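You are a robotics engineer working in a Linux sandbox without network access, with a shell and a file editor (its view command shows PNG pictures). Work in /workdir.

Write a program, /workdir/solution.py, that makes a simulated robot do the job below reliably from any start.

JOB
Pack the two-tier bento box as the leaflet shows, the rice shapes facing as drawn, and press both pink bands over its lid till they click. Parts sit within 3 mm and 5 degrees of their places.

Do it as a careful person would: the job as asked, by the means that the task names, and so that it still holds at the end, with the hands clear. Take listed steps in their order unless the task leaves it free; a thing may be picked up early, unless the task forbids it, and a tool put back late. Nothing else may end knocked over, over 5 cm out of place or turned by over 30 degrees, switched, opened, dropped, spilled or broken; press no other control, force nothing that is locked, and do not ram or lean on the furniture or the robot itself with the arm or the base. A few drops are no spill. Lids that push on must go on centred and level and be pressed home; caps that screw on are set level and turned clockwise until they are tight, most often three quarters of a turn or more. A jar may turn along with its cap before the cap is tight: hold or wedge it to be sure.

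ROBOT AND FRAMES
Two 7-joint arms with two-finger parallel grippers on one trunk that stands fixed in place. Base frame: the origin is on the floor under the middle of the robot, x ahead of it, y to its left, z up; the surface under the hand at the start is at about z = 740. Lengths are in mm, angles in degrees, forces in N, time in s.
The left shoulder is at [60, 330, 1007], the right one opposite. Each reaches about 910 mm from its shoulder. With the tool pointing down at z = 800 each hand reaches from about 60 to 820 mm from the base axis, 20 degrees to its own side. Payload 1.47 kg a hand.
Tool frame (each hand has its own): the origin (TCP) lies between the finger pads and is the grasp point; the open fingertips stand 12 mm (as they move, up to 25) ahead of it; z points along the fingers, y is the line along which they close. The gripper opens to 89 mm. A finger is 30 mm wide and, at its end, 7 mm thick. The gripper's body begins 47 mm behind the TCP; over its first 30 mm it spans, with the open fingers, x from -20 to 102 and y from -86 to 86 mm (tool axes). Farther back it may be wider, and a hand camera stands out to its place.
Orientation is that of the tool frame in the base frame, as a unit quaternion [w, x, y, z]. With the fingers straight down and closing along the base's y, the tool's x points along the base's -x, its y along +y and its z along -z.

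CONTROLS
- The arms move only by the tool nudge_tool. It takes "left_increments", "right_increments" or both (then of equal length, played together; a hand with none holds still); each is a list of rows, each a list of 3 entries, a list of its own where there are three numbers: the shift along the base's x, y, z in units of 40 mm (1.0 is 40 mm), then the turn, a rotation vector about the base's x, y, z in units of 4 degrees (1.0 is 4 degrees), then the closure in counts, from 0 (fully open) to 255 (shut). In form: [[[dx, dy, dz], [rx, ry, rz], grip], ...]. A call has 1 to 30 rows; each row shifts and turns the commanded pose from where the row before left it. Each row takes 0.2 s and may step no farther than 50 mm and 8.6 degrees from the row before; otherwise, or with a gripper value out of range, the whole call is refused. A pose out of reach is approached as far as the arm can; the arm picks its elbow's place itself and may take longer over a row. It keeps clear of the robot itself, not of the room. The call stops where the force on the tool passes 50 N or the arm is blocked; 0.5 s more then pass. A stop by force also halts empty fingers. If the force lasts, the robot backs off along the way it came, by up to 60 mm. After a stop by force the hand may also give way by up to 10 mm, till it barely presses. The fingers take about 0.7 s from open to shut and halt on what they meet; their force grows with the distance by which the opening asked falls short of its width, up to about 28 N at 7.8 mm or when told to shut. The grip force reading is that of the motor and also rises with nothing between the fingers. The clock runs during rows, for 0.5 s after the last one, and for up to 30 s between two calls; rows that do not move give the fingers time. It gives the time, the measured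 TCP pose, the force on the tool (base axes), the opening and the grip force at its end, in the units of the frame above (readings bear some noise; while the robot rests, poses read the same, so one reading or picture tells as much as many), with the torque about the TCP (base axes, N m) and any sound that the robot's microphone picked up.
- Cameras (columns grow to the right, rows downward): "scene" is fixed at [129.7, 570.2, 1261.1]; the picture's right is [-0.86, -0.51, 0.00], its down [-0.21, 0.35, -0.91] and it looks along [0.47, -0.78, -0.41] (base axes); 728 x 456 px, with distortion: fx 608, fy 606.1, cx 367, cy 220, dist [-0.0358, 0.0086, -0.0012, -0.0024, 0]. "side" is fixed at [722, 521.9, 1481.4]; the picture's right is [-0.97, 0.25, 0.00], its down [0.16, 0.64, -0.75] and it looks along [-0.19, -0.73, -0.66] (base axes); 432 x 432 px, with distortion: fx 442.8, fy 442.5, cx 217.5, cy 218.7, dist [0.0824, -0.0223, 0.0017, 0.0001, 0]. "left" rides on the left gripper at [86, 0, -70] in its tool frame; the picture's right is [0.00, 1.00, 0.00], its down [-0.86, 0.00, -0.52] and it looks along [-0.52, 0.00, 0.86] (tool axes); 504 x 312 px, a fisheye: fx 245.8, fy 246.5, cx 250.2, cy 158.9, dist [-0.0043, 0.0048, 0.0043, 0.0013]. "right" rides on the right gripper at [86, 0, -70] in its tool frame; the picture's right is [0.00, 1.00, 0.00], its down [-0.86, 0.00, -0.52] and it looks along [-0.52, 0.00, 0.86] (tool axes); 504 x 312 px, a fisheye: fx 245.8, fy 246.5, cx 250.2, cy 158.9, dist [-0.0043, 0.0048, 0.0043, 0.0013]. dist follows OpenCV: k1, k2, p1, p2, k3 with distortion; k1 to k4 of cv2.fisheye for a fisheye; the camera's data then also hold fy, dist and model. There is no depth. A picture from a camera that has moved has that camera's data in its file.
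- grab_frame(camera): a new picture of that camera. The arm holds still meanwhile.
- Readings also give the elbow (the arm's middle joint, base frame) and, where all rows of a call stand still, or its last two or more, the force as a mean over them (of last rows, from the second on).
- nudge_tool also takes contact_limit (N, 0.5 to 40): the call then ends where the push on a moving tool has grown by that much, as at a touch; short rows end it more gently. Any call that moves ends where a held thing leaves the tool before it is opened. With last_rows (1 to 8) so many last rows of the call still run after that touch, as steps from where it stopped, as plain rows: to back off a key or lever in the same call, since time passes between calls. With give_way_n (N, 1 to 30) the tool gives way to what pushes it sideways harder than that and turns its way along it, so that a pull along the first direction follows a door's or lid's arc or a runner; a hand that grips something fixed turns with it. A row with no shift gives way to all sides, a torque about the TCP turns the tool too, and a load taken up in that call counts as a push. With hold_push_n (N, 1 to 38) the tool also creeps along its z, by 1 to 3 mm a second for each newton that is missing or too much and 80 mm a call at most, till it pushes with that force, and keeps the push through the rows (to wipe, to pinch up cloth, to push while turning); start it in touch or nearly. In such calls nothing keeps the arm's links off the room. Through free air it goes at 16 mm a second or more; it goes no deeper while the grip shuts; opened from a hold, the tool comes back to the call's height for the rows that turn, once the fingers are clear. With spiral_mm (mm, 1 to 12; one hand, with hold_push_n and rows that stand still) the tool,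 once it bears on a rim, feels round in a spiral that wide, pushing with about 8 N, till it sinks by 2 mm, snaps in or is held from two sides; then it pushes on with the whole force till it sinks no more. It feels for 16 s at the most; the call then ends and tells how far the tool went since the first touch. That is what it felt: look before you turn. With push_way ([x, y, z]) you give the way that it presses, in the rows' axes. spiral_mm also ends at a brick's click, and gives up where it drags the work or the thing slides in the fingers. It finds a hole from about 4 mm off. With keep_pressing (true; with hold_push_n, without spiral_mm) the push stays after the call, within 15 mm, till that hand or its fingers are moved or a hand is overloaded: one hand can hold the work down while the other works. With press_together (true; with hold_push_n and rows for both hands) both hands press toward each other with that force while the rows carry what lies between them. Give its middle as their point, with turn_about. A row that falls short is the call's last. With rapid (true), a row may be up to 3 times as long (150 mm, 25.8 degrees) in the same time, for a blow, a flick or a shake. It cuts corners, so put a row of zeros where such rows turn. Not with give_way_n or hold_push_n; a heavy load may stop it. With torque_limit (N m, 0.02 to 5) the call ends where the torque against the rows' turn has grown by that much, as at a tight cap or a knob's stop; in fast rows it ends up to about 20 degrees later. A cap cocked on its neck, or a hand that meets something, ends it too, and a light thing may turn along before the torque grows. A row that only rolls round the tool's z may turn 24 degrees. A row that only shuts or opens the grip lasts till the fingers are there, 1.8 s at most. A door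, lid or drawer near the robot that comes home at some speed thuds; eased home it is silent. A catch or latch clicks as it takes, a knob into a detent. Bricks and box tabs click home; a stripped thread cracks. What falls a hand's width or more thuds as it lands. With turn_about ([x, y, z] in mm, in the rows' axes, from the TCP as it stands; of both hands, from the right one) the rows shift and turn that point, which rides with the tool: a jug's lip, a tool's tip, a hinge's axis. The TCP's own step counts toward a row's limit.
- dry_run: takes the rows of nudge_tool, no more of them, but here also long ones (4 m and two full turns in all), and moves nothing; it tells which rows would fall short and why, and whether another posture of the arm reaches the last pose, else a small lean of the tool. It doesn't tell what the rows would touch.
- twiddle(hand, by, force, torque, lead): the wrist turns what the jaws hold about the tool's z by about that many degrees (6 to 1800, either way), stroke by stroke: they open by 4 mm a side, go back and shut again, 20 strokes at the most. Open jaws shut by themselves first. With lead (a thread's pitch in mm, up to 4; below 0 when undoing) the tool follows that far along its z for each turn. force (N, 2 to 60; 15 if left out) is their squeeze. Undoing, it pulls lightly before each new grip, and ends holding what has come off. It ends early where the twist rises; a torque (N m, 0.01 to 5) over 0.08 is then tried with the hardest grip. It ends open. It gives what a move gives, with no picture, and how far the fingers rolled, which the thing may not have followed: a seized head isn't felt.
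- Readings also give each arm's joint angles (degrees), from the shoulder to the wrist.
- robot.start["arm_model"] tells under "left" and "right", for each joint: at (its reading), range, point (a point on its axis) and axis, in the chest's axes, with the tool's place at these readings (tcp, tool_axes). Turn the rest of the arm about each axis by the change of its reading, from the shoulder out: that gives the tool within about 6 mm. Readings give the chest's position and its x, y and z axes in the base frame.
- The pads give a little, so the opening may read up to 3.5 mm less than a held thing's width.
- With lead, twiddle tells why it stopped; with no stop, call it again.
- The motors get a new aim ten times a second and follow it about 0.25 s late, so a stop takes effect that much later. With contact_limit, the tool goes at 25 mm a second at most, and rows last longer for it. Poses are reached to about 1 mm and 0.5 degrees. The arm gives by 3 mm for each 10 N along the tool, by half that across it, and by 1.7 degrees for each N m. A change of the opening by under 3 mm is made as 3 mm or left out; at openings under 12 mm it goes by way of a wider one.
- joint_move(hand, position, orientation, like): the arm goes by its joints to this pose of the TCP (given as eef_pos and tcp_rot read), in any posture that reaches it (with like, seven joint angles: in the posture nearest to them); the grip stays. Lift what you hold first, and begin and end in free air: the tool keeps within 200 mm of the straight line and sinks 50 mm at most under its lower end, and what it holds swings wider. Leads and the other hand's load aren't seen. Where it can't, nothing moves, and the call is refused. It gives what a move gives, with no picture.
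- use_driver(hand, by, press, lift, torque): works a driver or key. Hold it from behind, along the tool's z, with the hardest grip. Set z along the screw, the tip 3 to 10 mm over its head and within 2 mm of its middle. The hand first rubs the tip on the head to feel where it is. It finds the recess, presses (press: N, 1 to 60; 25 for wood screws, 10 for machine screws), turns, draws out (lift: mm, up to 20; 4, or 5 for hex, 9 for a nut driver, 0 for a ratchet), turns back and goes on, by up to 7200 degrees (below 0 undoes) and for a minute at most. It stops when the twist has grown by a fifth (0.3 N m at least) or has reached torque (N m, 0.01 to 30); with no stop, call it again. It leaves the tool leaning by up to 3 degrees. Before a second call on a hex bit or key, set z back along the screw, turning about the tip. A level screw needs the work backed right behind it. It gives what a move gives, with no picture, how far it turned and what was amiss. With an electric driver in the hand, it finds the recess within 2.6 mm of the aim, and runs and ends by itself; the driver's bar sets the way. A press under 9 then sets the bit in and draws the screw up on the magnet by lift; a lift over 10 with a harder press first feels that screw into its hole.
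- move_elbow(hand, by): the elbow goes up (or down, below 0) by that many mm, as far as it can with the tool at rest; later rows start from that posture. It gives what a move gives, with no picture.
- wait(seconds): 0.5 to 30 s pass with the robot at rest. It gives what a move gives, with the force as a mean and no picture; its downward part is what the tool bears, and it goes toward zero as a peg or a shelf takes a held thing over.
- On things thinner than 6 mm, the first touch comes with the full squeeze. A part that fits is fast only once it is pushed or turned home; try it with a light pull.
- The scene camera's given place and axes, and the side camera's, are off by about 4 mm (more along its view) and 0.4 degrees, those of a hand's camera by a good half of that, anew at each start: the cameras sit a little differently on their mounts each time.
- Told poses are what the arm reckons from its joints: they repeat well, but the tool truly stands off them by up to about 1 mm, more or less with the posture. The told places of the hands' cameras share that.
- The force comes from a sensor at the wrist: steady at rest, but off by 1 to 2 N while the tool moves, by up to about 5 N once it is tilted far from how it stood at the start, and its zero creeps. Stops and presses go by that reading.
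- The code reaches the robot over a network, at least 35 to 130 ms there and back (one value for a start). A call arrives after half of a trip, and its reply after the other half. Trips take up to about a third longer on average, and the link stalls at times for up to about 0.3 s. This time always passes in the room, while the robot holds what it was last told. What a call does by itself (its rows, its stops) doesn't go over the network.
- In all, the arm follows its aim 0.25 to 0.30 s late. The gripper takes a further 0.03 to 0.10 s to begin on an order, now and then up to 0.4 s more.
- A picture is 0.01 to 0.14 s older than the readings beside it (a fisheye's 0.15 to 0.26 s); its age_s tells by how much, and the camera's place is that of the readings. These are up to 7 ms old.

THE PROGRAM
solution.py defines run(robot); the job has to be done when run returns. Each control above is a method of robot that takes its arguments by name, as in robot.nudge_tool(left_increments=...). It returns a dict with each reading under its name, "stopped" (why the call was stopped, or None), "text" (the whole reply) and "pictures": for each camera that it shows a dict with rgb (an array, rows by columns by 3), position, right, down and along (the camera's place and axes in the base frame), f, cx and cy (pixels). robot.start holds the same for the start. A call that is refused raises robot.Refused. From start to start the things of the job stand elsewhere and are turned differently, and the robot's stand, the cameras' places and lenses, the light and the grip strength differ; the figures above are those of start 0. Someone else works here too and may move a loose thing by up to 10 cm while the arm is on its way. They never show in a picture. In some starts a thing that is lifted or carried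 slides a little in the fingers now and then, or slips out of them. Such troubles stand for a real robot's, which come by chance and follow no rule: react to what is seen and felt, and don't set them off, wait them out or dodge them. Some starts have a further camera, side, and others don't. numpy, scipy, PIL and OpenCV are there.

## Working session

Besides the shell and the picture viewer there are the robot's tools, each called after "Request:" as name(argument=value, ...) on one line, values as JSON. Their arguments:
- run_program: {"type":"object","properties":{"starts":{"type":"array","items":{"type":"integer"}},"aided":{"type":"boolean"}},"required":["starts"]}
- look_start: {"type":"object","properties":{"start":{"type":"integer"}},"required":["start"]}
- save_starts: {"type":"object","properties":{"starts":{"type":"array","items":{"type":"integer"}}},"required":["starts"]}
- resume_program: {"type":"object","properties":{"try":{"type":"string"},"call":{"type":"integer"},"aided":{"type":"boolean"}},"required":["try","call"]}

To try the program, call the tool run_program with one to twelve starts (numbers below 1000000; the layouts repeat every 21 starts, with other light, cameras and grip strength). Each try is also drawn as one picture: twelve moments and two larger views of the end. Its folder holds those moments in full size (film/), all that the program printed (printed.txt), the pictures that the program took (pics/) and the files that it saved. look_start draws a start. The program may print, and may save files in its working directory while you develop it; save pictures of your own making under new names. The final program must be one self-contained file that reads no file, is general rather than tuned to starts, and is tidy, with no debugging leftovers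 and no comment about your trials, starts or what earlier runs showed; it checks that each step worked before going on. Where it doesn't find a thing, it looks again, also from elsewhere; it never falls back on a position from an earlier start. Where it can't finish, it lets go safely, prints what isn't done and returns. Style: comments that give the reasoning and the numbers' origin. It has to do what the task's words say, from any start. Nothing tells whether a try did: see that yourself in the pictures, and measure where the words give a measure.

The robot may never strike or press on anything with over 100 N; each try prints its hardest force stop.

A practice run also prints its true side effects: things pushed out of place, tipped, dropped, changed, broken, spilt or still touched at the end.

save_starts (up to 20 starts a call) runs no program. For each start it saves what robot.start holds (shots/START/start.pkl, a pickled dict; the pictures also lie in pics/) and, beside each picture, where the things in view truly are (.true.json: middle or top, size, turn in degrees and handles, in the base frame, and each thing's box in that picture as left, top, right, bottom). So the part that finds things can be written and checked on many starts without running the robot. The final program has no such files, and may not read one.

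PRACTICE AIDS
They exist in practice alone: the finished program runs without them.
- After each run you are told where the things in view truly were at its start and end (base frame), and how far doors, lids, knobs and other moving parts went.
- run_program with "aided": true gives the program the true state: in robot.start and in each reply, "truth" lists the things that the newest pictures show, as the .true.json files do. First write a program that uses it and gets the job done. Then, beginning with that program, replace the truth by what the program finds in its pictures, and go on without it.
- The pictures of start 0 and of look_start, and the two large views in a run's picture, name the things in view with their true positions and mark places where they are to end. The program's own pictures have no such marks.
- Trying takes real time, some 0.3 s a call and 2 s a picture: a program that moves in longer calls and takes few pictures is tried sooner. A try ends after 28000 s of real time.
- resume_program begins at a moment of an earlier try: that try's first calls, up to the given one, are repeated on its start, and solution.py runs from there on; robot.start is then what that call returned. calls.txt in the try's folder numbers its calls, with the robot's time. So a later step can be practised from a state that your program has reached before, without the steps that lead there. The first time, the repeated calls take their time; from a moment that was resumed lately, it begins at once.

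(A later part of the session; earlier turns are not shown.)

```bash
cd /workdir && cat src/g_job.py | head -420
```

```text
# -------------------------------------------------------------------------------------- the job

# Pictures are aimed 10 degrees above the optical axis, where the fingers hide nothing.
SIGHT = turn(y=-21)[:3, 2]
# Points all over the part of the table that the hands reach.
SURVEY = {'left': [(430, 40), (520, 170), (740, 120), (650, -20)],
          'right': [(400, -420), (400, -180), (500, -330), (620, -200), (820, -230), (720, -330), (830, -440),
                    (620, -440)]}
# Both arms reach here from all sides, and the kit stands farther out.
WORKPLACE = (350, -40)
# A fit with less merit than this is not believed.
SURE = .16
# Parts may be 3 mm and 5 degrees off; measuring them takes up to 0.8 mm and 1.3 degrees of that.
ALLOWED, WANTED = np.array([3, 5]), np.array([2.2, 3.7])


class Job:
    def __init__(self, robot):
        self.world = World()
        self.hands = [Hand(side, robot, self.world) for side in ('left', 'right')]
        self.hands[0].other, self.hands[1].other = self.hands[::-1]
        self.hand = self.hands[1]
        # The box and all that is in it or on it.
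        self.stack = []
        # The part that each step has packed.
        self.done = {}
        self.errors = {}
        # The carry that was begun last.
        self.plan = Carry(self.hand, None, Jaws(OPEN, 0, 0, 0))

    # ------------------------------------------------------------------------------- looking

    def use(self, hand):
        """One hand works while the other rests."""
        hand.other.park()
        self.hand = hand

    def hand_costs(self):
        return [(hand, float(hand is not self.hand)) for hand in self.hands]

    def face(self, point, reach, slant=0, earlier=(), hands=None):
        """Brings a camera to see a point from some distance and slant, and from another side
        than the earlier pictures did; if from straight above, then turned another way."""
        for reach in reach + np.array([0, 35, 80, 150]):
            options, found = [], []
            for (hand, cost), yaw, lean in itertools.product(hands or self.hand_costs(), range(0, 360, 30),
                                                             (-30, -10, 5, 21, 50)):
                tool = turn(z=yaw) @ turn(y=lean) @ DOWN
                sight = tool[:3, :3] @ SIGHT
                cost += abs(angle_between(sight, -UP) - slant) / 12 + 4 * hidden(
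                    point[None], point - reach * sight, self.world.between(point))[0]
                for picture in earlier:
                    apart = (sight, point - picture.eye) if slant else (tool[:3, 1], picture.tool[:3, 1])
                    cost += max((50 if slant else 90) - angle_between(*apart), 0) / 8
                options.append((cost, hand, shift(*point - reach * sight) @ tool @ shift(*-MOUNT[:3, 3])))
            for cost, hand, tool in sorted(options, key=lambda option: option[0]):
                if found and cost > min(option[0] for option in found):
                    break
                posture = hand.gap(tool) >= MARGIN and hand.posture(tool)
                if posture:
                    found.append((cost + posture[1], hand, tool))
            for _, hand, tool in sorted(found, key=lambda option: option[0])[:3]:
                self.use(hand)
                if hand.route(tool):
                    return hand.travel(tool)
        raise Setback('no camera gets there')

    def picture_of(self, point, reach, slant=0, earlier=()):
        self.face(point, reach, slant, earlier)
        return self.hand.look()

    def survey(self):
        """Finds the room's bounds and every part of the kit."""
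        world, right, pictures = self.world, self.hands[1], []
        world.reset()
        right.go(shift(y=max(-300 - right.tool[1, 3], 0)) @ right.aim)
        right.settle()
        for hand in self.hands:
            frames = []
            for x, y in SURVEY[hand.side]:
                self.face(np.array([x, y, TABLE]), 300, 15, hands=[(hand, 0)])
                frames.append(hand.frame())
            hand.mount, hand.white = find_mount(frames), find_white(frames)
            pictures += [Picture(frame, hand.mount, hand.white) for frame in frames]
        world.find_wall(pictures)
        world.find_leaflets(pictures)
        for kinds in KIT:
            found = world.search(kinds, pictures)
            if len(found) < len(kinds):
                pictures += self.sweep()
                found = world.search(kinds, pictures)
            if len(found) < len(kinds) and kinds != ['tray']:
                raise Setback(f'a part is missing ({" or ".join(set(kinds))})')
            world.things += found
            world.mark_left()
        world.add_rack(pictures)
        world.find_left(pictures)
        world.floor = TABLE

    def sweep(self):
        """New pictures of the whole table, from elsewhere."""
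        return [self.picture_of(np.array([x + 30, y, TABLE]), 270, 30) for aims in SURVEY.values() for x, y in aims]

    def leads(self, thing):
        """Where a thing may be: where it was, round each place where it may have left the hand
        or been moved to, and at last anywhere on the table."""
        was = thing.pose
        if not thing.missing:
            yield was
        for x, y in [pose[:2, 3] for pose in thing.traces[:2] + [was]]:
            pictures = []
            for _ in range(3):
                pictures.append(self.picture_of(np.array([x, y, TABLE]), 300, 15, pictures))
            yield from self.world.search_again(thing, pictures, (x, y), 150)
        yield from self.world.search_again(thing, self.sweep(), was[:2, 3], 1000)

    def locate(self, thing):
        """Measures a loose thing from near by."""
        world, reach, was = self.world, 150 + thing.shape.radius, thing.pose
        for thing.pose in self.leads(thing):
            near = [self.picture_of(thing.middle, reach, 25)]
            near.append(self.picture_of(thing.middle, reach, 25, near))
            result = max(world.explain(thing, near, *thing.middle[:2], yaw_of(thing.pose)),
                         world.refine(thing, thing.pose, near), key=credit)
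            if result.merit > .8 * SURE:
                thing.steady = bool(thing.pictures) and distance(thing.pose, result.pose) < 3
                thing.pose, thing.pictures, thing.missing, thing.traces = result.pose, near, False, []
                if thing.fallen and thing.kind in SLICES and self.is_reversed(thing, was):
                    thing.pose = thing.pose @ thing.shape.upside_down
                return world.mark_left()
            thing.pose = was
        raise Setback(f'the {thing.kind} is not to be seen')

    def is_reversed(self, thing, was):
        """Whether what was fitted as a slice's top is its foot. One that lies is taken to point as
        it was laid. A top has a pattern; the heart's is only rougher than its foot, so it is
        compared with the other heart."""
        if tilt_of(thing.pose) > 50:
            return thing.pose[:3, 2] @ was[:3, 2] < 0

        def pattern(which, finer_than):
            top = which.pose @ shift(z=which.shape.height)
            return mottle(self.picture_of(top[:3, 3], 115), top, finer_than)

        if thing.kind != 'heart':
            return pattern(thing, 5) < .06
        twin, = (other for other in self.world.of('heart') if other is not thing)
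        return pattern(thing, 1) < .75 * pattern(twin, 1)

    def measure_stack(self, holder, picture):
        """Fits the holder in a picture, and all that is packed goes with it. Returns whether it
        was where it had been."""
        result = fit(holder, holder.pose, [picture], self.world.things, STANDING, (8, 5, 3, 2, 2), picture)
        found = result.merit > .7 * SURE and result.all_round
        motion = (result.pose if found else self.find_stack(holder)) @ inverse(holder.pose)
        for thing in self.stack:
            thing.pose = motion @ thing.pose
        return found

    def find_stack(self, holder):
        """Looks down from higher up, keeping whatever the hand holds as it hangs."""
        hand, pictures = self.hand, []
        x, y = holder.pose[:2, 3]
        upright = turn(*rotation_between(np.eye(4), hand.tool))
        for aside in ((0, 0), (0, 90), (0, -90), (80, 0)):
            tool = shift(x + aside[0], y + aside[1], holder.skin[2][2] + 190) @ upright
            if hand.route(tool):
                hand.travel(tool)
                pictures.append(hand.look())
        loose = [thing for thing in self.world.things if thing not in self.stack and thing is not hand.load]
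        grid = cells((x - 210, x + 210), (y - 210, y + 210))
        red = section(grid, holder.pose[2, 3] + holder.shape.section, pictures, lambda p: p.share('red'), loose)
        # Whoever moved the box is taken not to have turned it round.
        starts = [shift(x, y, holder.pose[2, 3]) @ turn(z=wrap(yaw - yaw_of(holder.pose), 180) + yaw_of(holder.pose))
                  for _, x, y, yaw in spots(holder.shape, grid, *red, 3)]
        best = max((fit(holder, start, pictures, loose, STANDING, (12, 9, 6, 4, 2, 2)) for start in starts),
                   key=lambda result: result.merit, default=Fit(None))
        if best.merit < .5 * SURE:
            raise Setback('the box is not to be seen')
        return best.pose

    # ------------------------------------------------------------------------------ carrying

    def loose(self):
        return [thing for thing in self.world.of(*GRASPS) if thing not in self.stack]

    def take(self, plan):
        hand, thing, jaws, world = plan.hand, plan.thing, plan.jaws, self.world
        thing.tried.append(plan)
        self.use(hand)
        hand.open(jaws.wide)
        tool = thing.pose @ inverse(plan.held)
        hand.travel(backed_off(tool, HOVER), then=tool)
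        picture = hand.look()
        freedom = FREE if 5 < tilt_of(thing.pose) < 50 else NEARLY_STANDING
        result = fit(thing, thing.pose, thing.pictures + [picture], world.things, freedom, anchor=picture)
        here = fit(thing, result.pose, [picture], world.things, STANDING, (3, 2), picture)
        seen = here.edges > .14 and (here.all_round or thing.kind not in ('box', 'tier', 'lid'))
        if not (seen and distance(here.pose, thing.pose) < 9 or thing.steady):
            raise Setback(f'the {thing.kind} has moved')
        thing.pose, thing.pictures, self.plan, plan.origin = result.pose, [], plan, result.pose
        tool = thing.pose @ inverse(plan.held)
        hand.go(backed_off(tool, 25))
        # In a tight place the fingers may brush something on the last millimetres.
        hand.move(tool, 5, contact_limit=5)
        if distance(hand.tool, tool) > 2.5:
            raise Setback(f'something is in the way at the {thing.kind}')
        hand.grasp(thing, jaws, plan.held)
        hand.go(shift(z=10) @ hand.aim, 5)
        hand.go(shift(z=HOVER - 10) @ hand.aim)
        thing.tried = []

    def check_load(self):
        """A part that slips out over its place is taken to have fallen into it, until it is inspected."""
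        thing, step = self.hand.load, self.plan.step
        if thing and self.hand.lost_load():
            self.hand.load, thing.fallen, thing.unseated = None, True, thing.kind in FEEL
            thing.traces = [thing.traces[0] if len(thing.traces) > 1 else thing.pose]
            if step and np.linalg.norm((thing.traces[0] - self.place_of(step))[:2, 3]) < 15:
                self.note_packed(step, thing)
            else:
                thing.pose, thing.missing = self.world.set_down(thing, thing.traces[0])[-1], True
            raise Setback(f'the {thing.kind} has slipped out')

    def let_go(self):
        hand = self.hand
        hand.load = None
        hand.open(self.plan.jaws.loose)
        hand.go(backed_off(hand.aim, 15), 5)
        hand.go(backed_off(hand.aim, HOVER - 15))

    def stands(self, thing, near, yaws):
        """Poses for letting a thing go on clear parts of the table, with their costs. Food rights
        itself from a tilt of 15 degrees, which spares the hand that much of a steep lean. What
        lies out of reach for standing it up may first be laid down nearer."""
        tilts = [(np.eye(4), 0)]
        if thing.kind in FOOD:
            tilts += [(turn(*15 * np.array(axis)), 2) for axis in ((0, 1), (0, -1), (1, 0), (-1, 0))]
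        if tilt_of(thing.pose) > 50:
            tilts += [(side, 24 if side is FLAT else 12) for side in thing.shape.sides]
        places = self.world.clear_places(thing, near, turn(z=yaws[0]))
        level = TABLE + (1 if thing.kind in FOOD else -.5)
        return [(shift(x, y, level - carry(tilt, thing.shape.corners)[:, 2].min()) @ turn(z=yaw) @ tilt, cost + more)
                for tilt, more in tilts for x, y, cost in places for yaw in yaws]

    def put_down(self, goal):
        hand, thing = self.hand, self.hand.load
        hand.travel(shift(z=30) @ goal @ inverse(hand.held))
        self.check_load()
        hand.move(goal @ inverse(hand.held), 4, contact_limit=4)
        self.let_go()
        if tilt_of(thing.pose) < 50:
            thing.pose = self.world.set_down(thing, shift(*thing.pose[:3, 3]) @ turn(z=yaw_of(thing.pose)))[0]

    def set_aside(self, thing, near, yaws=range(0, 360, 45)):
        """Stands a thing on a clear place. Returns whether there was a way to do so."""
        goals = self.stands(thing, near, yaws)
        while plan := plan_carry(self.hand_costs(), thing, goals, False):
            # If it cannot be stood up at once, it has to be left where the next grasp gets it on.
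            goal, cost = goals.pop(plan.choice)
            better = [other for other in goals if other[1] < cost - 6]
            with self.world.without([thing]):
                if tilt_of(goal) < 50 or plan_carry(self.hand_costs(), Thing(thing.kind, goal), better, False):
                    break
        if plan:
            self.take(plan)
            self.put_down(plan.goal)
        return bool(plan)

    def make_room(self, thing, goals, packing):
        """Sets aside the neighbour that is most in the way of taking a thing."""
        near = [other for other in self.loose() if other is not thing and other.kind != 'divider'
                and distance(other.pose, thing.pose) < other.shape.radius + 150]
        with self.world.without(near):
            plan = near and plan_carry(self.hand_costs(), thing, goals, packing)
        if not plan:
            return False
        tool = thing.pose @ inverse(plan.held)
        fixed = [other for other in self.world.things if other not in near]

        def gap(other):
            with self.world.without(fixed + [third for third in near if third is not other]):
                return min(plan.hand.gap(backed_off(tool, by), plan.jaws.wide) for by in (0, 30))

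        other = min(near, key=gap)
        self.locate(other)
        return self.set_aside(other, other.middle[:2] + 120 * unit(other.middle - thing.middle)[:2])

    def recover(self):
        """Brings the hand back into free air after a setback, with its load if it still has it."""
        hand = self.hand
        hand.call('wait', seconds=.5)
        hand.aim = hand.tool
        if not hand.load and hand.opening < self.plan.jaws.loose and self.plan.jaws.wide > self.plan.jaws.grip:
            hand.open(self.plan.jaws.loose)
        for _ in range(6):
            if hand.gap(hand.tool) >= MARGIN or hand.move(backed_off(hand.aim, 20), 7):
                break
        self.check_load()

    def persist(self, action, *arguments):
        """Has several goes at something."""
        for attempt in range(10):
            try:
                if attempt:
                    self.recover()
                return action(*arguments)
            except Setback as setback:
                reason = setback
        raise reason

    # ------------------------------------------------------------------------------- packing

    def bring_box(self):
        """Where the box stands at first, only one arm may reach it, and tall parts are near."""
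        box, = self.world.of('box')
        if self.hand.load:
            self.put_down(self.plan.goal)
        while distance(box.pose, shift(*WORKPLACE, TABLE)) > 30:
            self.locate(box)
            if self.set_aside(box, WORKPLACE, (-90, 90)):
                break
            if not self.make_room(box, self.stands(box, WORKPLACE, (-90, 90)), False):
                raise Setback('no hand can take the box')
        # The leaflet's front is the side that faces the robot.
        box.pose = box.pose @ turn(z=180 * (yaw_of(box.pose) > 0))
        self.stack = [box]
        self.measure_stack(box, self.picture_of(box.middle, 220))

    def fetch(self, step, holder):
        """Gets a part into a hand in such a way that it can be packed. Where its place allows no
        such grip, food is first stood elsewhere; for other parts room is made."""
        thing = min((thing for thing in self.loose() if thing.kind == step.kind),
                    key=lambda thing: distance(thing.pose, holder.pose))
        goals, aside = [(holder.pose @ pose, 0) for pose in releases(step)], holder.middle[:2] + (60, -200)
        for _ in range(5):
            self.locate(thing)
            upright = tilt_of(thing.pose) < 5
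            direct = thing.kind not in FOOD or (upright and len(thing.tried) < 2)
            if direct and (plan := plan_carry(self.hand_costs(), thing, goals, True)):
                plan.step, plan.release = step, inverse(holder.pose) @ plan.goal
                return self.take(plan)
            if upright and thing.kind not in FOOD and self.make_room(thing, goals, True):
                continue
            if not (self.set_aside(thing, aside)
                    or self.make_room(thing, self.stands(thing, aside, range(0, 360, 45)), False)):
                # Food that fell against a wall of the holder is slid to where the fingers fit.
                x, y, _ = carry(inverse(holder.pose), thing.middle)
                if thing.kind not in FOOD or abs(x) > 83 or abs(y) > 44:
                    break
                own = abs(x - step.place[0]) < 28
                self.drag(thing, holder.pose @ shift(57 * round(x / 57), .5 * own * step.place[1]))
        raise Setback(f'no hand can take the {step.kind}')

    def vantage(self, holder, over):
        """The pose near to one over the holder from which the holder is measured best."""
        hand, best = self.hand, (np.inf, over)
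        load = Thing(hand.load.kind, hand.load.pose)
        for x, y, z in itertools.product((0, -35, -70, 35), (0, -50, 50), (0, 30)):
            tool = shift(*(turn(z=yaw_of(over @ DOWN)) @ DOWN)[:3, :3] @ (x, y, -z)) @ over
            load.pose = tool @ hand.held
            view = View(hand.lens, tool, hand.opening, hand.mount)
            cost = uncertainty(holder, view, self.stack + [load]) + np.linalg.norm((x, y, z)) / 250
            if cost < best[0] and hand.gap(tool) >= MARGIN and hand.posture(tool):
                best = cost, tool
        return best[1]

    def insert(self, step, holder):
        hand, thing, release, food = self.hand, self.hand.load, self.plan.release, step.kind in FOOD
        rise = max(part.skin[2][2] for part in self.stack) + 18 - (holder.pose @ release)[2, 3]
        for _ in range(3):
            hand.travel(self.vantage(holder, shift(z=rise) @ holder.pose @ release @ inverse(hand.held)))
            if self.measure_stack(holder, hand.look()):
                break
        self.check_load()
        tool = holder.pose @ release @ inverse(hand.held)
        self.plan.offers += 1
        hand.go(shift(z=rise) @ tool)
        hand.go(shift(z=rise - 12) @ tool, 6)
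        # Hard parts are pressed lightly onto their seats. Food may touch down a little early.
        stopped = hand.move(shift(z=-3 * (not food)) @ tool, 4, contact_limit=4 if food else 5)
        self.check_load()
        # A part may have slid down by some 6 mm in the jaws, and the tier and the lid stand as much
        # too high if they miss their seat. Which it was is felt later.
        high = hand.tool[2, 3] - tool[2, 3]
        if 'left the tool' in (stopped or '') or high > (9 if food else 14):
            raise Setback(f'the {step.kind} does not go in')
        thing.unseated |= not hand.press() if step.kind == 'band' else high > 2.5 and not food
        self.note_packed(step, thing)
        self.let_go()

    def place_of(self, step):
        return self.world.of(step.holder)[0].pose @ shift(*step.place)

    def note_packed(self, step, thing):
        thing.pose, self.done[step] = self.place_of(step), thing
        self.stack.append(thing)
        if step.kind == 'divider':
            self.world.of(step.holder)[0].riders.append(thing)
        if step.kind == 'cup':
            thing.shape = PACKED_CUP

    def unpack(self, step, holder):
        thing = self.done.pop(step)
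        self.stack.remove(thing)
        thing.shape = SHAPES[thing.kind]
        if thing in holder.riders:
            holder.riders.remove(thing)

    def point_at(self, thing, spot):
        """Brings the shut fingertips over a spot on a thing, and returns their pose on it."""
        tools = [spot @ turn(z=yaw) @ DOWN @ shift(aside, 0, -tip_ahead(0))
                 for aside in (0, -7, 7) for yaw in range(0, 360, 90)]
        tool = min(tools, key=lambda tool: difficulty(self.hand, tool, 0, thing, 1) + distance(tool, tools[0]))
        self.hand.open(0)
        self.hand.travel(shift(z=HOVER) @ tool, then=tool)
        return tool
```

```bash
cd /workdir && sed -n 420,540p src/g_job.py; cat src/z_dev.py
```

```text
    def press_home(self, thing):
        """Feels whether a part is down on its seat. A band is pressed on till it clicks."""
        for point in FEEL[thing.kind]:
            hand, tool = self.hand, self.point_at(thing, thing.pose @ shift(*point))
            hand.move(shift(z=-3) @ tool, 4, contact_limit=4)
            thing.unseated = hand.tool[2, 3] - tool[2, 3] > 3 or thing.kind == 'band' and not hand.press()
            hand.go(shift(z=HOVER) @ tool)
            if thing.unseated:
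                break
        return not thing.unseated

    def inspect(self, step, holder):
        """Measures a packed part and its holder in the same picture, so that the arm's error drops
        out. Returns how far it is from its place in mm and degrees, or None if it is not there.
        Glare may mislead, so a part counts as misplaced only on the median of three pictures."""
        thing, pictures, offs = self.done[step], [], []
        # The tier and the lid hide what they stand on, and cannot sit aside on it.
        covers = step.kind in ('tier', 'lid')
        for _ in range(3):
            pictures.append(self.picture_of(carry(thing.pose, thing.shape.height * UP), 125 + thing.shape.radius,
                                            0, pictures))
            if self.measure_stack(thing if covers else holder, pictures[-1]) and covers:
                return np.zeros(2)
            if step.kind in BALLS:
                pose = ball_in_cup(thing, pictures[-1])
            else:
                result = fit(thing, thing.pose, pictures[-1:], self.stack, STANDING, (8, 5, 3, 2, 2), pictures[-1])
                pose = result.pose if result.merit > (1.2 if thing.fallen else .6) * SURE else None
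            if pose is not None:
                off = inverse(self.place_of(step)) @ pose
                offs.append((*off[:2, 3], wrap(yaw_of(off), thing.shape.repeat or 1e-6)))
                x, y, yaw = np.median(offs, 0)
                error = np.array([np.hypot(x, y), abs(yaw)])
                thing.pose, thing.pictures = self.place_of(step) @ shift(x, y) @ turn(z=yaw), pictures
                if (error < WANTED * (1 if len(offs) > 1 else .7)).all():
                    break
        return error if offs else None

    def drag(self, thing, goal):
        """Slides food that no grasp reaches, with the shut fingertips on its top. Food and arm
        give by 0.8 mm a newton together, so 2.5 mm deep is a push of 3 N."""
        hand, way = self.hand, carry(goal, thing.shape.middle) - thing.middle
        tool = self.point_at(thing, shift(*thing.middle[:2], thing.skin[2][2] - 2.5) @ turn(z=yaw_of(goal)))
        hand.go(shift(z=8) @ tool)
        hand.move(tool, 2, contact_limit=5)
        hand.move(shift(*way[:2]) @ hand.aim, 1, contact_limit=5)
        hand.go(shift(z=10) @ hand.aim, 3)
        hand.go(shift(z=HOVER) @ hand.aim)
        hand.open(OPEN)
        thing.pose, thing.pictures = shift(*way[:2]) @ thing.pose, []

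    def pack(self, step):
        """Sees to it that a step's part is in its place, correcting it up to three times."""
        holder, = self.world.of(step.holder)
        for correction in range(4):
            if self.hand.load and self.plan.step is None:
                self.put_down(self.plan.goal)
            # A part that will not go in may have shifted in the jaws.
            if self.hand.load and self.plan.offers >= 2:
                self.put_down(self.plan.origin)
            if step not in self.done:
                if not self.hand.load:
                    self.fetch(step, holder)
                self.insert(step, holder)
            thing, error = self.done[step], self.inspect(step, holder)
            # What has clicked or has something in it is left alone.
            final = step.kind == 'band' and self.plan.hand.clicked or step.kind == 'cup' and any(
                other.place[:2] == step.place[:2] and other.kind in BALLS for other in self.done)
            near = error is not None and (correction == 3 or (error < WANTED).all())
            if final or near and (not thing.unseated or self.press_home(thing)):
                self.errors[step] = error
                return
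            if error is None:
                self.unpack(step, holder)
                thing.missing = thing.fallen = True
                break
            if step.kind in ('roll', 'pot', 'fish cake') + BALLS:
                self.drag(thing, self.place_of(step))
            else:
                self.unpack(step, holder)
                self.fetch(step, holder)
        raise Setback(f'the {step.kind} is not in its place')

    def finish(self):
        """Stands back whatever is still held and takes both hands away."""
        if self.hand.load:
            self.put_down(self.plan.origin)
        for hand in self.hand, self.hand.other:
            hand.park()


def run(robot):
    job = Job(robot)
    try:
        job.persist(job.survey)
        job.persist(job.bring_box)
        for i, step in enumerate(STEPS):
            # Later parts may have pushed earlier ones, so all are seen to before they are covered.
            if step.kind in ('tier', 'lid'):
                for earlier in STEPS[:i - 1]:
                    if earlier.holder == step.holder and earlier.kind in FOOD:
                        job.persist(job.pack, earlier)
            job.persist(job.pack, step)
    except Setback as setback:
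        print(f'Giving up: {setback}.')
    try:
        job.persist(job.finish)
    except Setback as setback:
        print(f'The hands are not clear: {setback}.')
    missing = [step.kind for step in STEPS if step not in job.done]
    doubtful = [step.kind for step in job.done if job.errors.get(step) is None or (job.errors[step] > ALLOWED).any()]
    if missing:
        print(f'Not packed: {", ".join(missing)}.')
    if doubtful:
        print(f'Packed, but perhaps not within 3 mm and 5 degrees: {", ".join(doubtful)}.')


# ---- dev hooks
import time as _t, traceback as _tb, pickle as _pk
_K={'bento box':'box','bento lid':'lid','cherry tomato':'tomato','green divider':'divider','heart onigiri':'heart','meatball':'meatball','omelette roll':'roll','orange food cup':'cup','triangle onigiri':'triangle','upper bento tier':'tier','fish cake':'fish cake'}
def _kind(n): return _K.get(n) or ('band' if 'band' in n else 'pot' if 'pot' in n or 'sauce' in n else n)
_S={'t':0,'truth':[],'n':0,'calls':0}
_L=open('log.txt','w')
def _log(*a): print(f"{_S['t']:.0f}s c{_S['calls']} p{_S['n']}",*a,file=_L,flush=True)
def _f(p): return f"{p[0,3]:.1f},{p[1,3]:.1f},{p[2,3]:.1f} y{yaw_of(p):.1f} t{tilt_of(p):.1f}"
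def _tru(th):
    c=[t for t in _S['truth'] or [] if _kind(t['name'])==th.kind]
    if not c: return None
    m=th.middle if th.kind!='triangle' else carry(th.pose,np.array([0,4.1,13]))
    t=min(c,key=lambda t:np.linalg.norm(t['centre']-m)); return t
def _ts(th):
    t=_tru(th)
    if not t: return ''
    e=th.middle-t['centre']
    return f"| true {t['centre']} y{t['yaw']} t{t['tilt']} err {e.round(1)}"+(f" dy{wrap(yaw_of(th.pose)-t['yaw'],th.shape.repeat):.1f}" if th.shape.repeat else '')
class _R:
    def __init__(s,r): s.r=r;s.start=r.start;s.Refused=r.Refused
    def __getattr__(s,n):
        def g(**k):
            r=getattr(s.r,n)(**k);_S['calls']+=1;_S['t']=r.get('time_s',_S['t'])
            if n=='grab_frame': _S['n']+=1;_S['truth']=r.get('truth')
            if r.get('stopped') or r.get('heard'): _log('   ..',n,(r.get('stopped') or '').replace('; the commanded pose now lies on the row\'s line, as far along as the tool got','').replace('the force on the tool changed by as much as was asked','touch'),r.get('heard') or '',[ (r[h+'_eef_pos'],r[h+'_wrist_force']) for h in('left','right') if h+'_increments' in k or k.get('hand')==h])
            return r
        return g
def _wrap(cls,name,pre=None,post=None):
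    o=getattr(cls,name)
    def w(*a,**k):
        if pre: pre(*a,**k)
        r=o(*a,**k)
        if post: post(r,*a,**k)
        return r
    setattr(cls,name,w)
_fit=fit
def fit(*a,**k):
    r=_fit(*a,**k);_S['fit']=r;return r
def _m(): r=_S['fit'];return f"m{r.merit:.2f} e{r.edges:.2f} w{r.weakest:.2f}"
_fr=[]
def _frame(r,h): _fr.append({k:v for k,v in r.items() if k!='rgb'}|{'side':h.side,'joints':h.joints,'left':h.world.left,'n':_S['n'],'truth':_S['truth'],'mount':h.mount,'white':h.white,'things':[(t.kind,t.pose) for t in h.world.things],'wall':h.world.wall})
_wrap(Hand,'frame',post=_frame)
_wrap(World,'explain',post=lambda r,*a:_S.__setitem__('ex',r))
_wrap(Job,'survey',post=lambda r,j:_log('survey wall',j.world.wall,'leaf',j.world.things[0].pose[:2,3],' '.join(f"{t.kind}:{t.score:.2f}" for t in j.world.things[1:])))
_wrap(Job,'pack',pre=lambda j,s:_log('==',s.kind,s.place))
_wrap(Job,'locate',post=lambda r,j,t:_log(' locate',t.kind,_f(t.pose),f"m{_S['ex'].merit:.2f}",_ts(t)))
_wrap(Job,'set_aside',pre=lambda j,t,*a:_log(' ASIDE',t.kind))
_wrap(Job,'make_room',pre=lambda j,t,*a:_log(' ROOM',t.kind))
_wrap(Job,'take',pre=lambda j,c:_log(' take',c.hand.side,_f(c.thing.pose@inverse(c.held)@DOWN),np.array(c.jaws)))
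_wrap(Hand,'grasp',pre=lambda h,t,*a:_log('  hover',_f(t.pose),_m(),_ts(t)),post=lambda r,h,*a:_log('  grip',h.opening,h.squeeze,h.force))
_wrap(Job,'check_load',pre=lambda j:j.hand.load and _S.get('ln')!=_S['n'] and (_S.__setitem__('ln',_S['n']) or _log('  load',j.hand.opening,j.hand.squeeze,_ts(j.hand.load) if j.plan.release is not None else '')))
def _press(h,o=Hand.press):
    n=h.nudge;t=[];p=h.tool[:3,3].copy()
    def w(*a,**k): r=n(*a,**k);t.append(f"{h.tool[:3,3]-p}{h.force.round()}");return r
    h.nudge=w;r=o(h);del h.nudge;_log('  PRESS',r,*t[1::2][-6:],t[-2]);return r
Hand.press=_press
_wrap(Hand,'shut',post=lambda r,h,w:h.squeeze<1.2 and w!=24 and _log('  weak',w,h.opening,h.squeeze))
_wrap(Job,'measure_stack',post=lambda r,j,h,p:_log('  stack','' if r else 'MOVED',_f(h.pose),_m(),_ts(h)))
_wrap(Job,'let_go',pre=lambda j,*a:_log('  release',_f(j.hand.tool@j.hand.held),j.hand.force,j.hand.squeeze))
def _err(r,j,s,h,t):
    a,b=_tru(h),_tru(t);x=''
    if a and b: x=f"true {(turn(z=-yaw_of(h.pose))[:3,:3]@(np.array(b['centre'])-a['centre']-(t.kind=='triangle')*4.1*turn(z=b['yaw'])[:3,1]))[:2]-s.place[:2]} y{b['yaw']-a['yaw']} t{b['tilt']} z{b['foot_top_z'][0]}"
    _log('  RESULT',t.kind,r,_f(inverse(h.pose@shift(*s.place))@t.pose),_m() if t.kind not in BALLS else f"mo{_S['mo'][-1]:.2f}",x)
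_wrap(Job,'inspect',post=lambda r,j,s,h:_err(r,j,s,h,j.done[s]))
_wrap(Job,'press_home',post=lambda r,j,t:_log(' FEEL',t.kind,r,_ts(t)))
_wrap(Job,'is_reversed',post=lambda r,j,t,w:_log(' REVERSED',t.kind,r,np.round(_S.pop('mo',[]),3).tolist(),_ts(t)))
_mo=mottle
def mottle(*a): r=_mo(*a);_S['mo']=_S.get('mo',[])[-1:]+[r];return r
_wrap(Job,'drag',pre=lambda j,t,g:_log(' DRAG',t.kind))
_o=Setback.__init__
def _sb(s,*a): _o(s,*a);_log(' SETBACK',a[0][:60],_m() if 'fit' in _S else '')
Setback.__init__=_sb
np.set_printoptions(precision=1,suppress=True,linewidth=200)
_run=run
def run(robot):
    t0=_t.time()
    import threading,os,sys
    def bark():
        _log('WATCHDOG',''.join(_tb.format_stack(sys._current_frames()[me]))[-1500:]);_pk.dump(_fr,open('frames.pkl','wb'));os._exit(1)
    me=threading.get_ident();dog=threading.Timer(4200,bark);dog.daemon=True;dog.start()
    try: _run(_R(robot))
    except Exception: _log(_tb.format_exc()[-900:]);print('CRASH',_tb.format_exc()[-100:])
    dog.cancel();_pk.dump(_fr,open('frames.pkl','wb'))
    print(f"end {_S['t']:.0f}s calls {_S['calls']} pics {_S['n']} real {_t.time()-t0:.0f}")
```

```bash
cd /workdir && cat src/e_arm.py
```

```text
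# ----------------------------------------------------------------------------------------- arms
# Links and joint ranges as robot.start['arm_model'] gives them. The left arm counts every other
# joint the other way round. The ranges keep 10 degrees in hand for corrections. The wrist is
# never bent backward, since joint_move will not take a load through the straight wrist.

SHOULDER = {'left': np.array([60., 330, 1007]), 'right': np.array([60., -330, 1007])}
SENSE = {'left': np.array([-1., 1, -1, 1, -1, 1, -1]), 'right': np.ones(7)}
UPPER_ARM, FOREARM, WRIST = np.array([52.5, 0, 293]), np.array([-77.5, 0, 342.5]), np.array([-76, 0, 246.8])
LOWEST = np.array([-165, -106, -165, 7, -165, 3, -165])
HIGHEST = np.array([165, 108, 165, 171, 165, 168, 165])
HALF_TURN = np.diag([-1., -1, 1])
# Balls of these radii cover the forearm and, with these centres in the tool frame, the hand.
# Toward the wrist the forearm bulges outward, since it holds the wrist from that side.
RADII = np.array([80, 80, 80, 72, 68, 68, 70, 85, 70])
BULGES = (0, 0, 8, 16, 24, 24)
HAND_BALLS = np.array([(0, 0, -170), (30, 0, -90), (0, 0, -30)])
# A resting hand is out of the other's way and clear of everything.
REST = {'left': shift(320, 380, 1000) @ turn(z=270) @ DOWN, 'right': shift(320, -300, 1000) @ turn(z=270) @ DOWN}


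def round_z(angles):
    c, s, o = np.cos(angles), np.sin(angles), np.zeros_like(angles)
    return np.stack([c, -s, o, s, c, o, o, o, o + 1], -1).reshape(-1, 3, 3)


def round_y(angles):
    c, s, o = np.cos(angles), np.sin(angles), np.zeros_like(angles)
    return np.stack([c, o, s, o, o + 1, o, -s, o, c], -1).reshape(-1, 3, 3)


def forward(side, joints):
    """For rows of joint angles: the tool's poses, and the centres of balls that cover the arm."""
    q = np.radians(np.atleast_2d(joints) * SENSE[side]).T
    upper = round_z(q[0]) @ round_y(q[1]) @ round_z(q[2])
    fore = upper @ round_y(q[3])
    flange = fore @ round_z(q[4]) @ round_y(q[5])
    outward = -SENSE[side][0] * flange[:, :, 1]
    elbow = SHOULDER[side] + upper @ UPPER_ARM
    wrist = elbow + fore @ FOREARM
    tools = np.tile(np.eye(4), (len(wrist), 1, 1))
    tools[:, :3, :3], tools[:, :3, 3] = flange @ round_z(q[6]) @ HALF_TURN, wrist + flange @ WRIST
    balls = [elbow + (wrist - elbow) * k / 5 + bulge * outward for k, bulge in enumerate(BULGES)]
    return tools, np.stack(balls + [tools[:, :3] @ (*centre, 1) for centre in HAND_BALLS], 1)


def postures(side, tool):
    """Joint angles that reach a pose, and how awkward each set is. With the last joint chosen,
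    the wrist's place is known and the other six follow in closed form."""
    q7 = np.radians(np.tile(np.arange(-165, 165.1, 1.5), 2))
    flange = tool[:3, :3] @ HALF_TURN @ round_z(-q7)
    reach = tool[:3, 3] - flange @ WRIST - SHOULDER[side]
    a, b = np.linalg.norm(UPPER_ARM), np.linalg.norm(FOREARM)
    bend = ((reach ** 2).sum(1) - a * a - b * b) / (2 * a * b)
    q4 = np.arctan2(*UPPER_ARM[::2]) - np.arctan2(*FOREARM[::2]) + np.arccos(np.clip(bend, -1, 1))
    in_fore, in_flange = round_y(-q4) @ UPPER_ARM + FOREARM, np.einsum('nji,nj->ni', flange, reach)
    pitch = in_fore[:, 2] / np.hypot(in_flange[:, 0], in_flange[:, 2])
    q6 = np.arctan2(-in_flange[:, 0], in_flange[:, 2])
    q6 += np.repeat([1, -1], len(q7) // 2) * np.arccos(np.clip(pitch, -1, 1))
    rolled = flange @ round_y(-q6)
    across = np.einsum('nji,nj->ni', rolled, reach) * np.sign(in_fore[:, :1])
    q5 = np.arctan2(-across[:, 1], across[:, 0])
    upper = rolled @ round_z(-q5) @ round_y(-q4)
    ahead = np.where((upper[:, :2, 2] * reach[:, :2]).sum(1) >= 0, 1, -1)
    q1, q3 = np.arctan2(*(ahead * upper[:, 1::-1, 2].T)), np.arctan2(ahead * upper[:, 2, 1], -ahead * upper[:, 2, 0])
    joints = np.degrees([q1, ahead * np.arccos(np.clip(upper[:, 2, 2], -1, 1)), q3, q4, q5, q6, q7]).T
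    joints[:, 5] = wrap(joints[:, 5] - 45) + 45
    spare = np.minimum(joints - LOWEST, HIGHEST - joints).min(1)
    # Left to itself the arm carries its elbow high over the line from shoulder to wrist. A
    # nearly straight arm is soft and slow to follow.
    elbow = upper @ UPPER_ARM
    level = unit(np.cross(reach, UP))
    aside, over = np.abs((elbow * level).sum(1)), (elbow * unit(np.cross(level, reach))).sum(1)
    awkward = (aside + .5 * (298 - elbow[:, 2]) + 4 * np.maximum(20 - spare, 0) + 1500 * np.maximum(bend - .8, 0))
    good = (np.abs(bend) < .97) & (np.abs(pitch) < 1.0005) & (spare >= 0) & (over > .6 * aside)
    return joints[good] * SENSE[side], awkward[good] / 100


# Counts of the gripper and the openings that they give.
COUNTS = ((252, 0), (230, 7.9), (200, 18.7), (170, 30), (150, 36.7), (130, 43.9), (100, 54), (50, 72), (0, 88.8))
OPEN = 88.8
# Free travel keeps this far from everything.
MARGIN = 14.0


class Hand:
    def __init__(self, side, robot, world):
        self.side, self.robot, self.world = side, robot, world
        self.other = None
        self.read(robot.start)
        # The pose and the grip that the arm was last told.
        self.aim, self.grip = self.tool, 0
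        self.mount, self.white = MOUNT, np.ones(3)
        # The thing in the jaws, its pose in the tool frame, and the opening at which it was gripped.
        self.load = self.held = self.gripped = None
        # Whether a catch was heard since the last grasp.
        self.clicked = False
        self.lens = robot.start['pictures'][side]
        # Postures to which joint_move found no way.
        self.refused = np.zeros((0, 7))
        self.settle()

    def read(self, reply):
        w, *xyz = reply[f'{self.side}_tcp_rot']
        self.tool = shift(*reply[f'{self.side}_eef_pos'])
        self.tool[:3, :3] = Rotation.from_quat([*xyz, w]).as_matrix()
        self.joints = np.array(reply[f'{self.side}_joint angles'], float)
        self.opening, self.squeeze = reply[f'{self.side}_grip_width'], reply[f'{self.side}_grasp_force']
        self.force = np.array(reply[f'{self.side}_wrist_force'], float)

    def call(self, control, **arguments):
        try:
            reply = getattr(self.robot, control)(**arguments)
        except self.robot.Refused as refusal:
            raise Setback(f'{control} was refused: {refusal}') from refusal
        self.read(reply)
        self.other.read(reply)
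        self.clicked |= any(sound in str(reply.get('heard')) for sound in ('snap', 'click'))
        if self.load:
            self.load.pose = self.tool @ self.held
            if 'left the tool' in (reply['stopped'] or ''):
                self.load.traces.insert(0, self.load.pose)
        return reply

    def nudge(self, way=np.zeros(3), spin=np.zeros(3), rows=1, **options):
        row = [(way / 40).tolist(), (spin / 4).tolist(), self.grip]
        return self.call('nudge_tool', **{f'{self.side}_increments': [row] * rows}, **options)

    def open(self, width):
        counts, widths = zip(*COUNTS)
        grip = round(np.interp(width, widths, counts)) if width else 255
        if grip != self.grip:
            self.grip = grip
            self.nudge()

    def move(self, goal, step=25.0, **options):
        """Goes straight to a pose in rows of so many mm. Returns why it stopped short, if it did.
        Rows add up on the pose last told, so that is what they are reckoned from."""
        start, way, spin = self.aim, (goal - self.aim)[:3, 3], rotation_between(self.aim, goal)
        rows = int(max(np.linalg.norm(way) / step, np.linalg.norm(spin) / 5)) + 1
        self.aim = goal
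        for done in range(0, rows, 30):
            stopped = self.nudge(way / rows, spin / rows, min(30, rows - done), **options)['stopped']
            if stopped:
                part = (self.tool - start)[:3, 3] @ way / max(way @ way, 1e-9)
                self.aim = about(start[:3, 3], turn(*spin * np.clip(part, 0, 1))) @ start
                self.aim = shift(*way * part) @ self.aim if 'commanded pose' in stopped else self.tool
                return stopped
        return None

    def go(self, goal, step=25.0, **options):
        """A straight move that has to arrive."""
        stopped = self.move(goal, step, **options)
        if stopped or distance(self.tool, goal) > 6:
            raise Setback(f'the {self.side} hand did not get there ({stopped})')

    def frame(self):
        """A picture is up to 0.26 s older than its readings, so the arm rests first."""
        self.call('wait', seconds=.5)
        frame = self.robot.grab_frame(camera=self.side)['pictures'][self.side]
        return dict(frame, tool=self.tool, opening=self.opening)

    def look(self):
        return Picture(self.frame(), self.mount, self.white)

    def shut(self, width):
        """The gripper may begin half a second late."""
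        self.open(width)
        self.call('wait', seconds=.5)

    def grasp(self, thing, jaws, held):
        self.shut(jaws.grip)
        # Spreading fingers feel nothing.
        spreads = jaws.grip > jaws.width
        for tighter in (.7, 1.4):
            if spreads or self.squeeze > 1.2:
                break
            # The gripper makes no change of under 3 mm. A ball that is held above its middle
            # would pop out of a tighter grip, so it is taken a little lower instead.
            self.open(jaws.grip + 4)
            if thing.kind in BALLS:
                self.go(backed_off(self.aim, -1))
            self.shut(jaws.grip - tighter * (thing.kind not in BALLS))
        if abs(self.opening - jaws.width) > min(4.5, jaws.width / 2) or (self.squeeze < .3 and not spreads):
            raise Setback(f'the jaws missed the {thing.kind}')
        # The pads centre the thing and turn it square to them; along them it stays where it stood.
        x, _, z = carry(inverse(self.tool), thing.middle) - carry(held, thing.shape.middle)
        self.load, self.held, thing.traces = thing, shift(x, 0, z) @ held, [thing.pose]
        self.gripped, self.clicked = self.opening, False

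    def lost_load(self):
        """Without a hard part the jaws shut. Without food they close a little and stop squeezing."""
        closed_by = self.gripped - self.opening
        return closed_by > min(6, self.gripped / 2) or closed_by > .4 and self.squeeze < .5

    def press(self):
        """Presses down by about 3 N more with each step until something clicks, eases off again
        and returns whether it did. Under load the arm sags outward by a third of the way that it
        is told down, so each step makes up for that and steers back over the spot."""
        start, spot, self.clicked = self.aim, self.tool[:2, 3], False
        inward = unit(SHOULDER[self.side][:2] - spot)
        for _ in range(20):
            way = np.r_[.8 * inward + .6 * (spot - self.tool[:2, 3]) + .1 * self.force[:2], -2.5]
            self.aim = shift(*way) @ self.aim
            self.nudge(way)
            # Catches take up to about 35 N.
            if self.clicked or self.force[2] > 41:
                break
        self.move(start, 5)
        return self.clicked

    def settle(self):
        """Notes where the arm stands, for the other one to keep clear of."""
        self.idle = forward(self.side, self.joints)[1][0]

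    def park(self):
        if distance(self.tool, REST[self.side]) > 5:
            self.travel(REST[self.side])
            self.settle()

    def arm_gap(self, balls):
        """For each row of balls, how far the forearm stays from the room, and all from the other arm."""
        apart = np.linalg.norm(balls[:, :, None] - self.other.idle, axis=-1) - RADII - RADII[:, None] - 10
        return np.minimum((self.world.room_gap(balls) - RADII)[:, :6].min(1), apart.min((1, 2)))

    def gap(self, tool, opening=None, ignore=None, limit=MARGIN):
        """How far the hand, with what it holds, stays from everything at a pose."""
        boxes = hand_boxes(round(self.opening if opening is None else opening, 1))
        gap = self.world.gap(tool, boxes, (ignore, self.load), limit)
        if self.load and ignore is not self.load:
            gap = min(gap, self.world.gap(tool @ self.held, self.load.shape.bounds, (self.load,), limit))
        return gap

    def shunned(self, joints):
        return (np.abs(joints[:, None] - self.refused).max(2) < 10).any(1)

    def posture(self, tool, like=None):
        """The best joint angles for a pose and their cost, or None. If angles to be like are
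        given, that counts for more than ease."""
        joints, cost = postures(self.side, tool)
        if len(joints):
            change = np.abs(joints - (self.joints if like is None else like)).max(1)
            cost = cost + change / (300 if like is None else 15)
            gaps = self.arm_gap(forward(self.side, joints)[1])
            cost = np.where((gaps > 5) & ~self.shunned(joints), cost + np.maximum(30 - gaps, 0) / 15, np.inf)
            if cost.min() < np.inf:
                return joints[cost.argmin()], cost.min()
        return None

    def waypoints(self, start, end):
        """Cuts a move of the joints into pieces so short that the arm can take no other way. With
        a load, joint_move refuses a piece that tips it by more than about 60 degrees."""
        ups = forward(self.side, np.linspace(start, end, 9))[0][:, 2, :3]
        tipping = sum(map(angle_between, ups, ups[1:])) if self.load else 0
        pieces = int(max(*np.abs(end - start) / (45, 45, 45, 45, 60, 60, 150), tipping / 35)) + 1
        return np.linspace(start, end, pieces + 1)[1:]

    def way_is_clear(self, start, end, margin, slack):
        """Checks a straight way between two postures. slack: (place, gap) pairs of the journey's
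        ends, which may lie closer to things than the margin."""
        if self.shunned(self.waypoints(start, end)).any():
            return False
        rough = forward(self.side, np.linspace(start, end, 9))[0]
        swept = np.abs(np.diff(rough[:, :3] @ (110, 80, 0, 1), axis=0)).sum() + np.abs(end - start).max()
        tools, balls = forward(self.side, np.linspace(start, end, int(swept / 16) + 3))
        # An arm that starts too near to something may leave, but not come nearer.
        gaps = self.arm_gap(balls)
        if gaps.min() < min(gaps[0] - 3, 0):
            return False
        for tool in tools:
            need = min([margin] + [gap - 1.5 + .15 * np.linalg.norm(tool[:2, 3] - place) for place, gap in slack])
            if self.gap(tool) < need - .01:
                return False
        return True

    def route(self, goal, like=None, margin=MARGIN):
        """Postures that lead to a pose, or None. joint_move heeds no obstacle, so each leg is checked
        here; legs are only checked once they are part of the shortest way that is left."""
        last = self.posture(goal, like)
        if last is None:
            return None
        nodes = [self.joints, last[0]]
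        for tool, joints in ((self.tool, self.joints), (goal, last[0])):
            # Ways out: up, back, off the wall, and to the open air where the wrist can turn over.
            level, aloft = turn(z=yaw_of(tool @ DOWN)) @ DOWN, np.array([450, SHOULDER[self.side][1] * .4, 1020])
            ways = (0, 0, 60), -90 * tool[:3, 2], (-30, 30, 150), (0, 90, 70), aloft - tool[:3, 3]
            vias = [shift(*way) @ tool for way in ways]
            vias += [shift(*tool[:2, 3] * .85, 1000) @ level, shift(*aloft) @ level]
            nodes += [found[0] for found in (self.posture(via, joints) for via in vias) if found]
        nodes = np.array(nodes)
        slack = [(tool[:2, 3], self.gap(tool)) for tool in (self.tool, goal)]
        cost = (np.abs(nodes[:, None] - nodes) * (1, 1, 1, 1, .6, .6, .4)).max(2) + 15
        clear = set()
        while True:
            before = dijkstra(cost, indices=0, return_predecessors=True)[1]
            if before[1] < 0:
                return None
            path = [1]
            while path[0]:
                path.insert(0, before[path[0]])
            for leg in zip(path, path[1:]):
                if leg not in clear and not self.way_is_clear(*nodes[list(leg)], margin, slack):
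                    cost[leg] = np.inf
                    break
                clear.add(leg)
            else:
                return list(nodes[path])

    def travel(self, goal, then=None):
        """Goes to a pose by the joints, and by another way if joint_move refuses one. It arrives
        in a posture that also suits the pose to which it will then move straight."""
        found = None if then is None else self.posture(then)
        like = found and found[0]
        for _ in range(4):
            path = self.route(goal, like) or self.route(goal, like, MARGIN / 3)
            if not path:
                break
            if all(self.swing(joints, goal if np.array_equal(joints, path[-1]) else forward(self.side, joints)[0][0])
                   for leg in zip(path, path[1:]) for joints in self.waypoints(*leg)):
                return
        raise Setback(f'the {self.side} arm has no free way')

    def swing(self, joints, tool):
        """Returns whether joint_move took the order."""
        x, y, z, w = Rotation.from_matrix(tool[:3, :3]).as_quat().tolist()
        try:
            stopped = self.call('joint_move', hand=self.side, position=tool[:3, 3].tolist(),
                                orientation=[w, x, y, z], like=joints.tolist())['stopped']
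        except Setback:
            self.refused = np.vstack([self.refused, joints])
            return False
        self.aim = self.tool if stopped else tool
        if stopped:
            raise Setback(f'the {self.side} arm stopped on its way ({stopped})')
        return True
```

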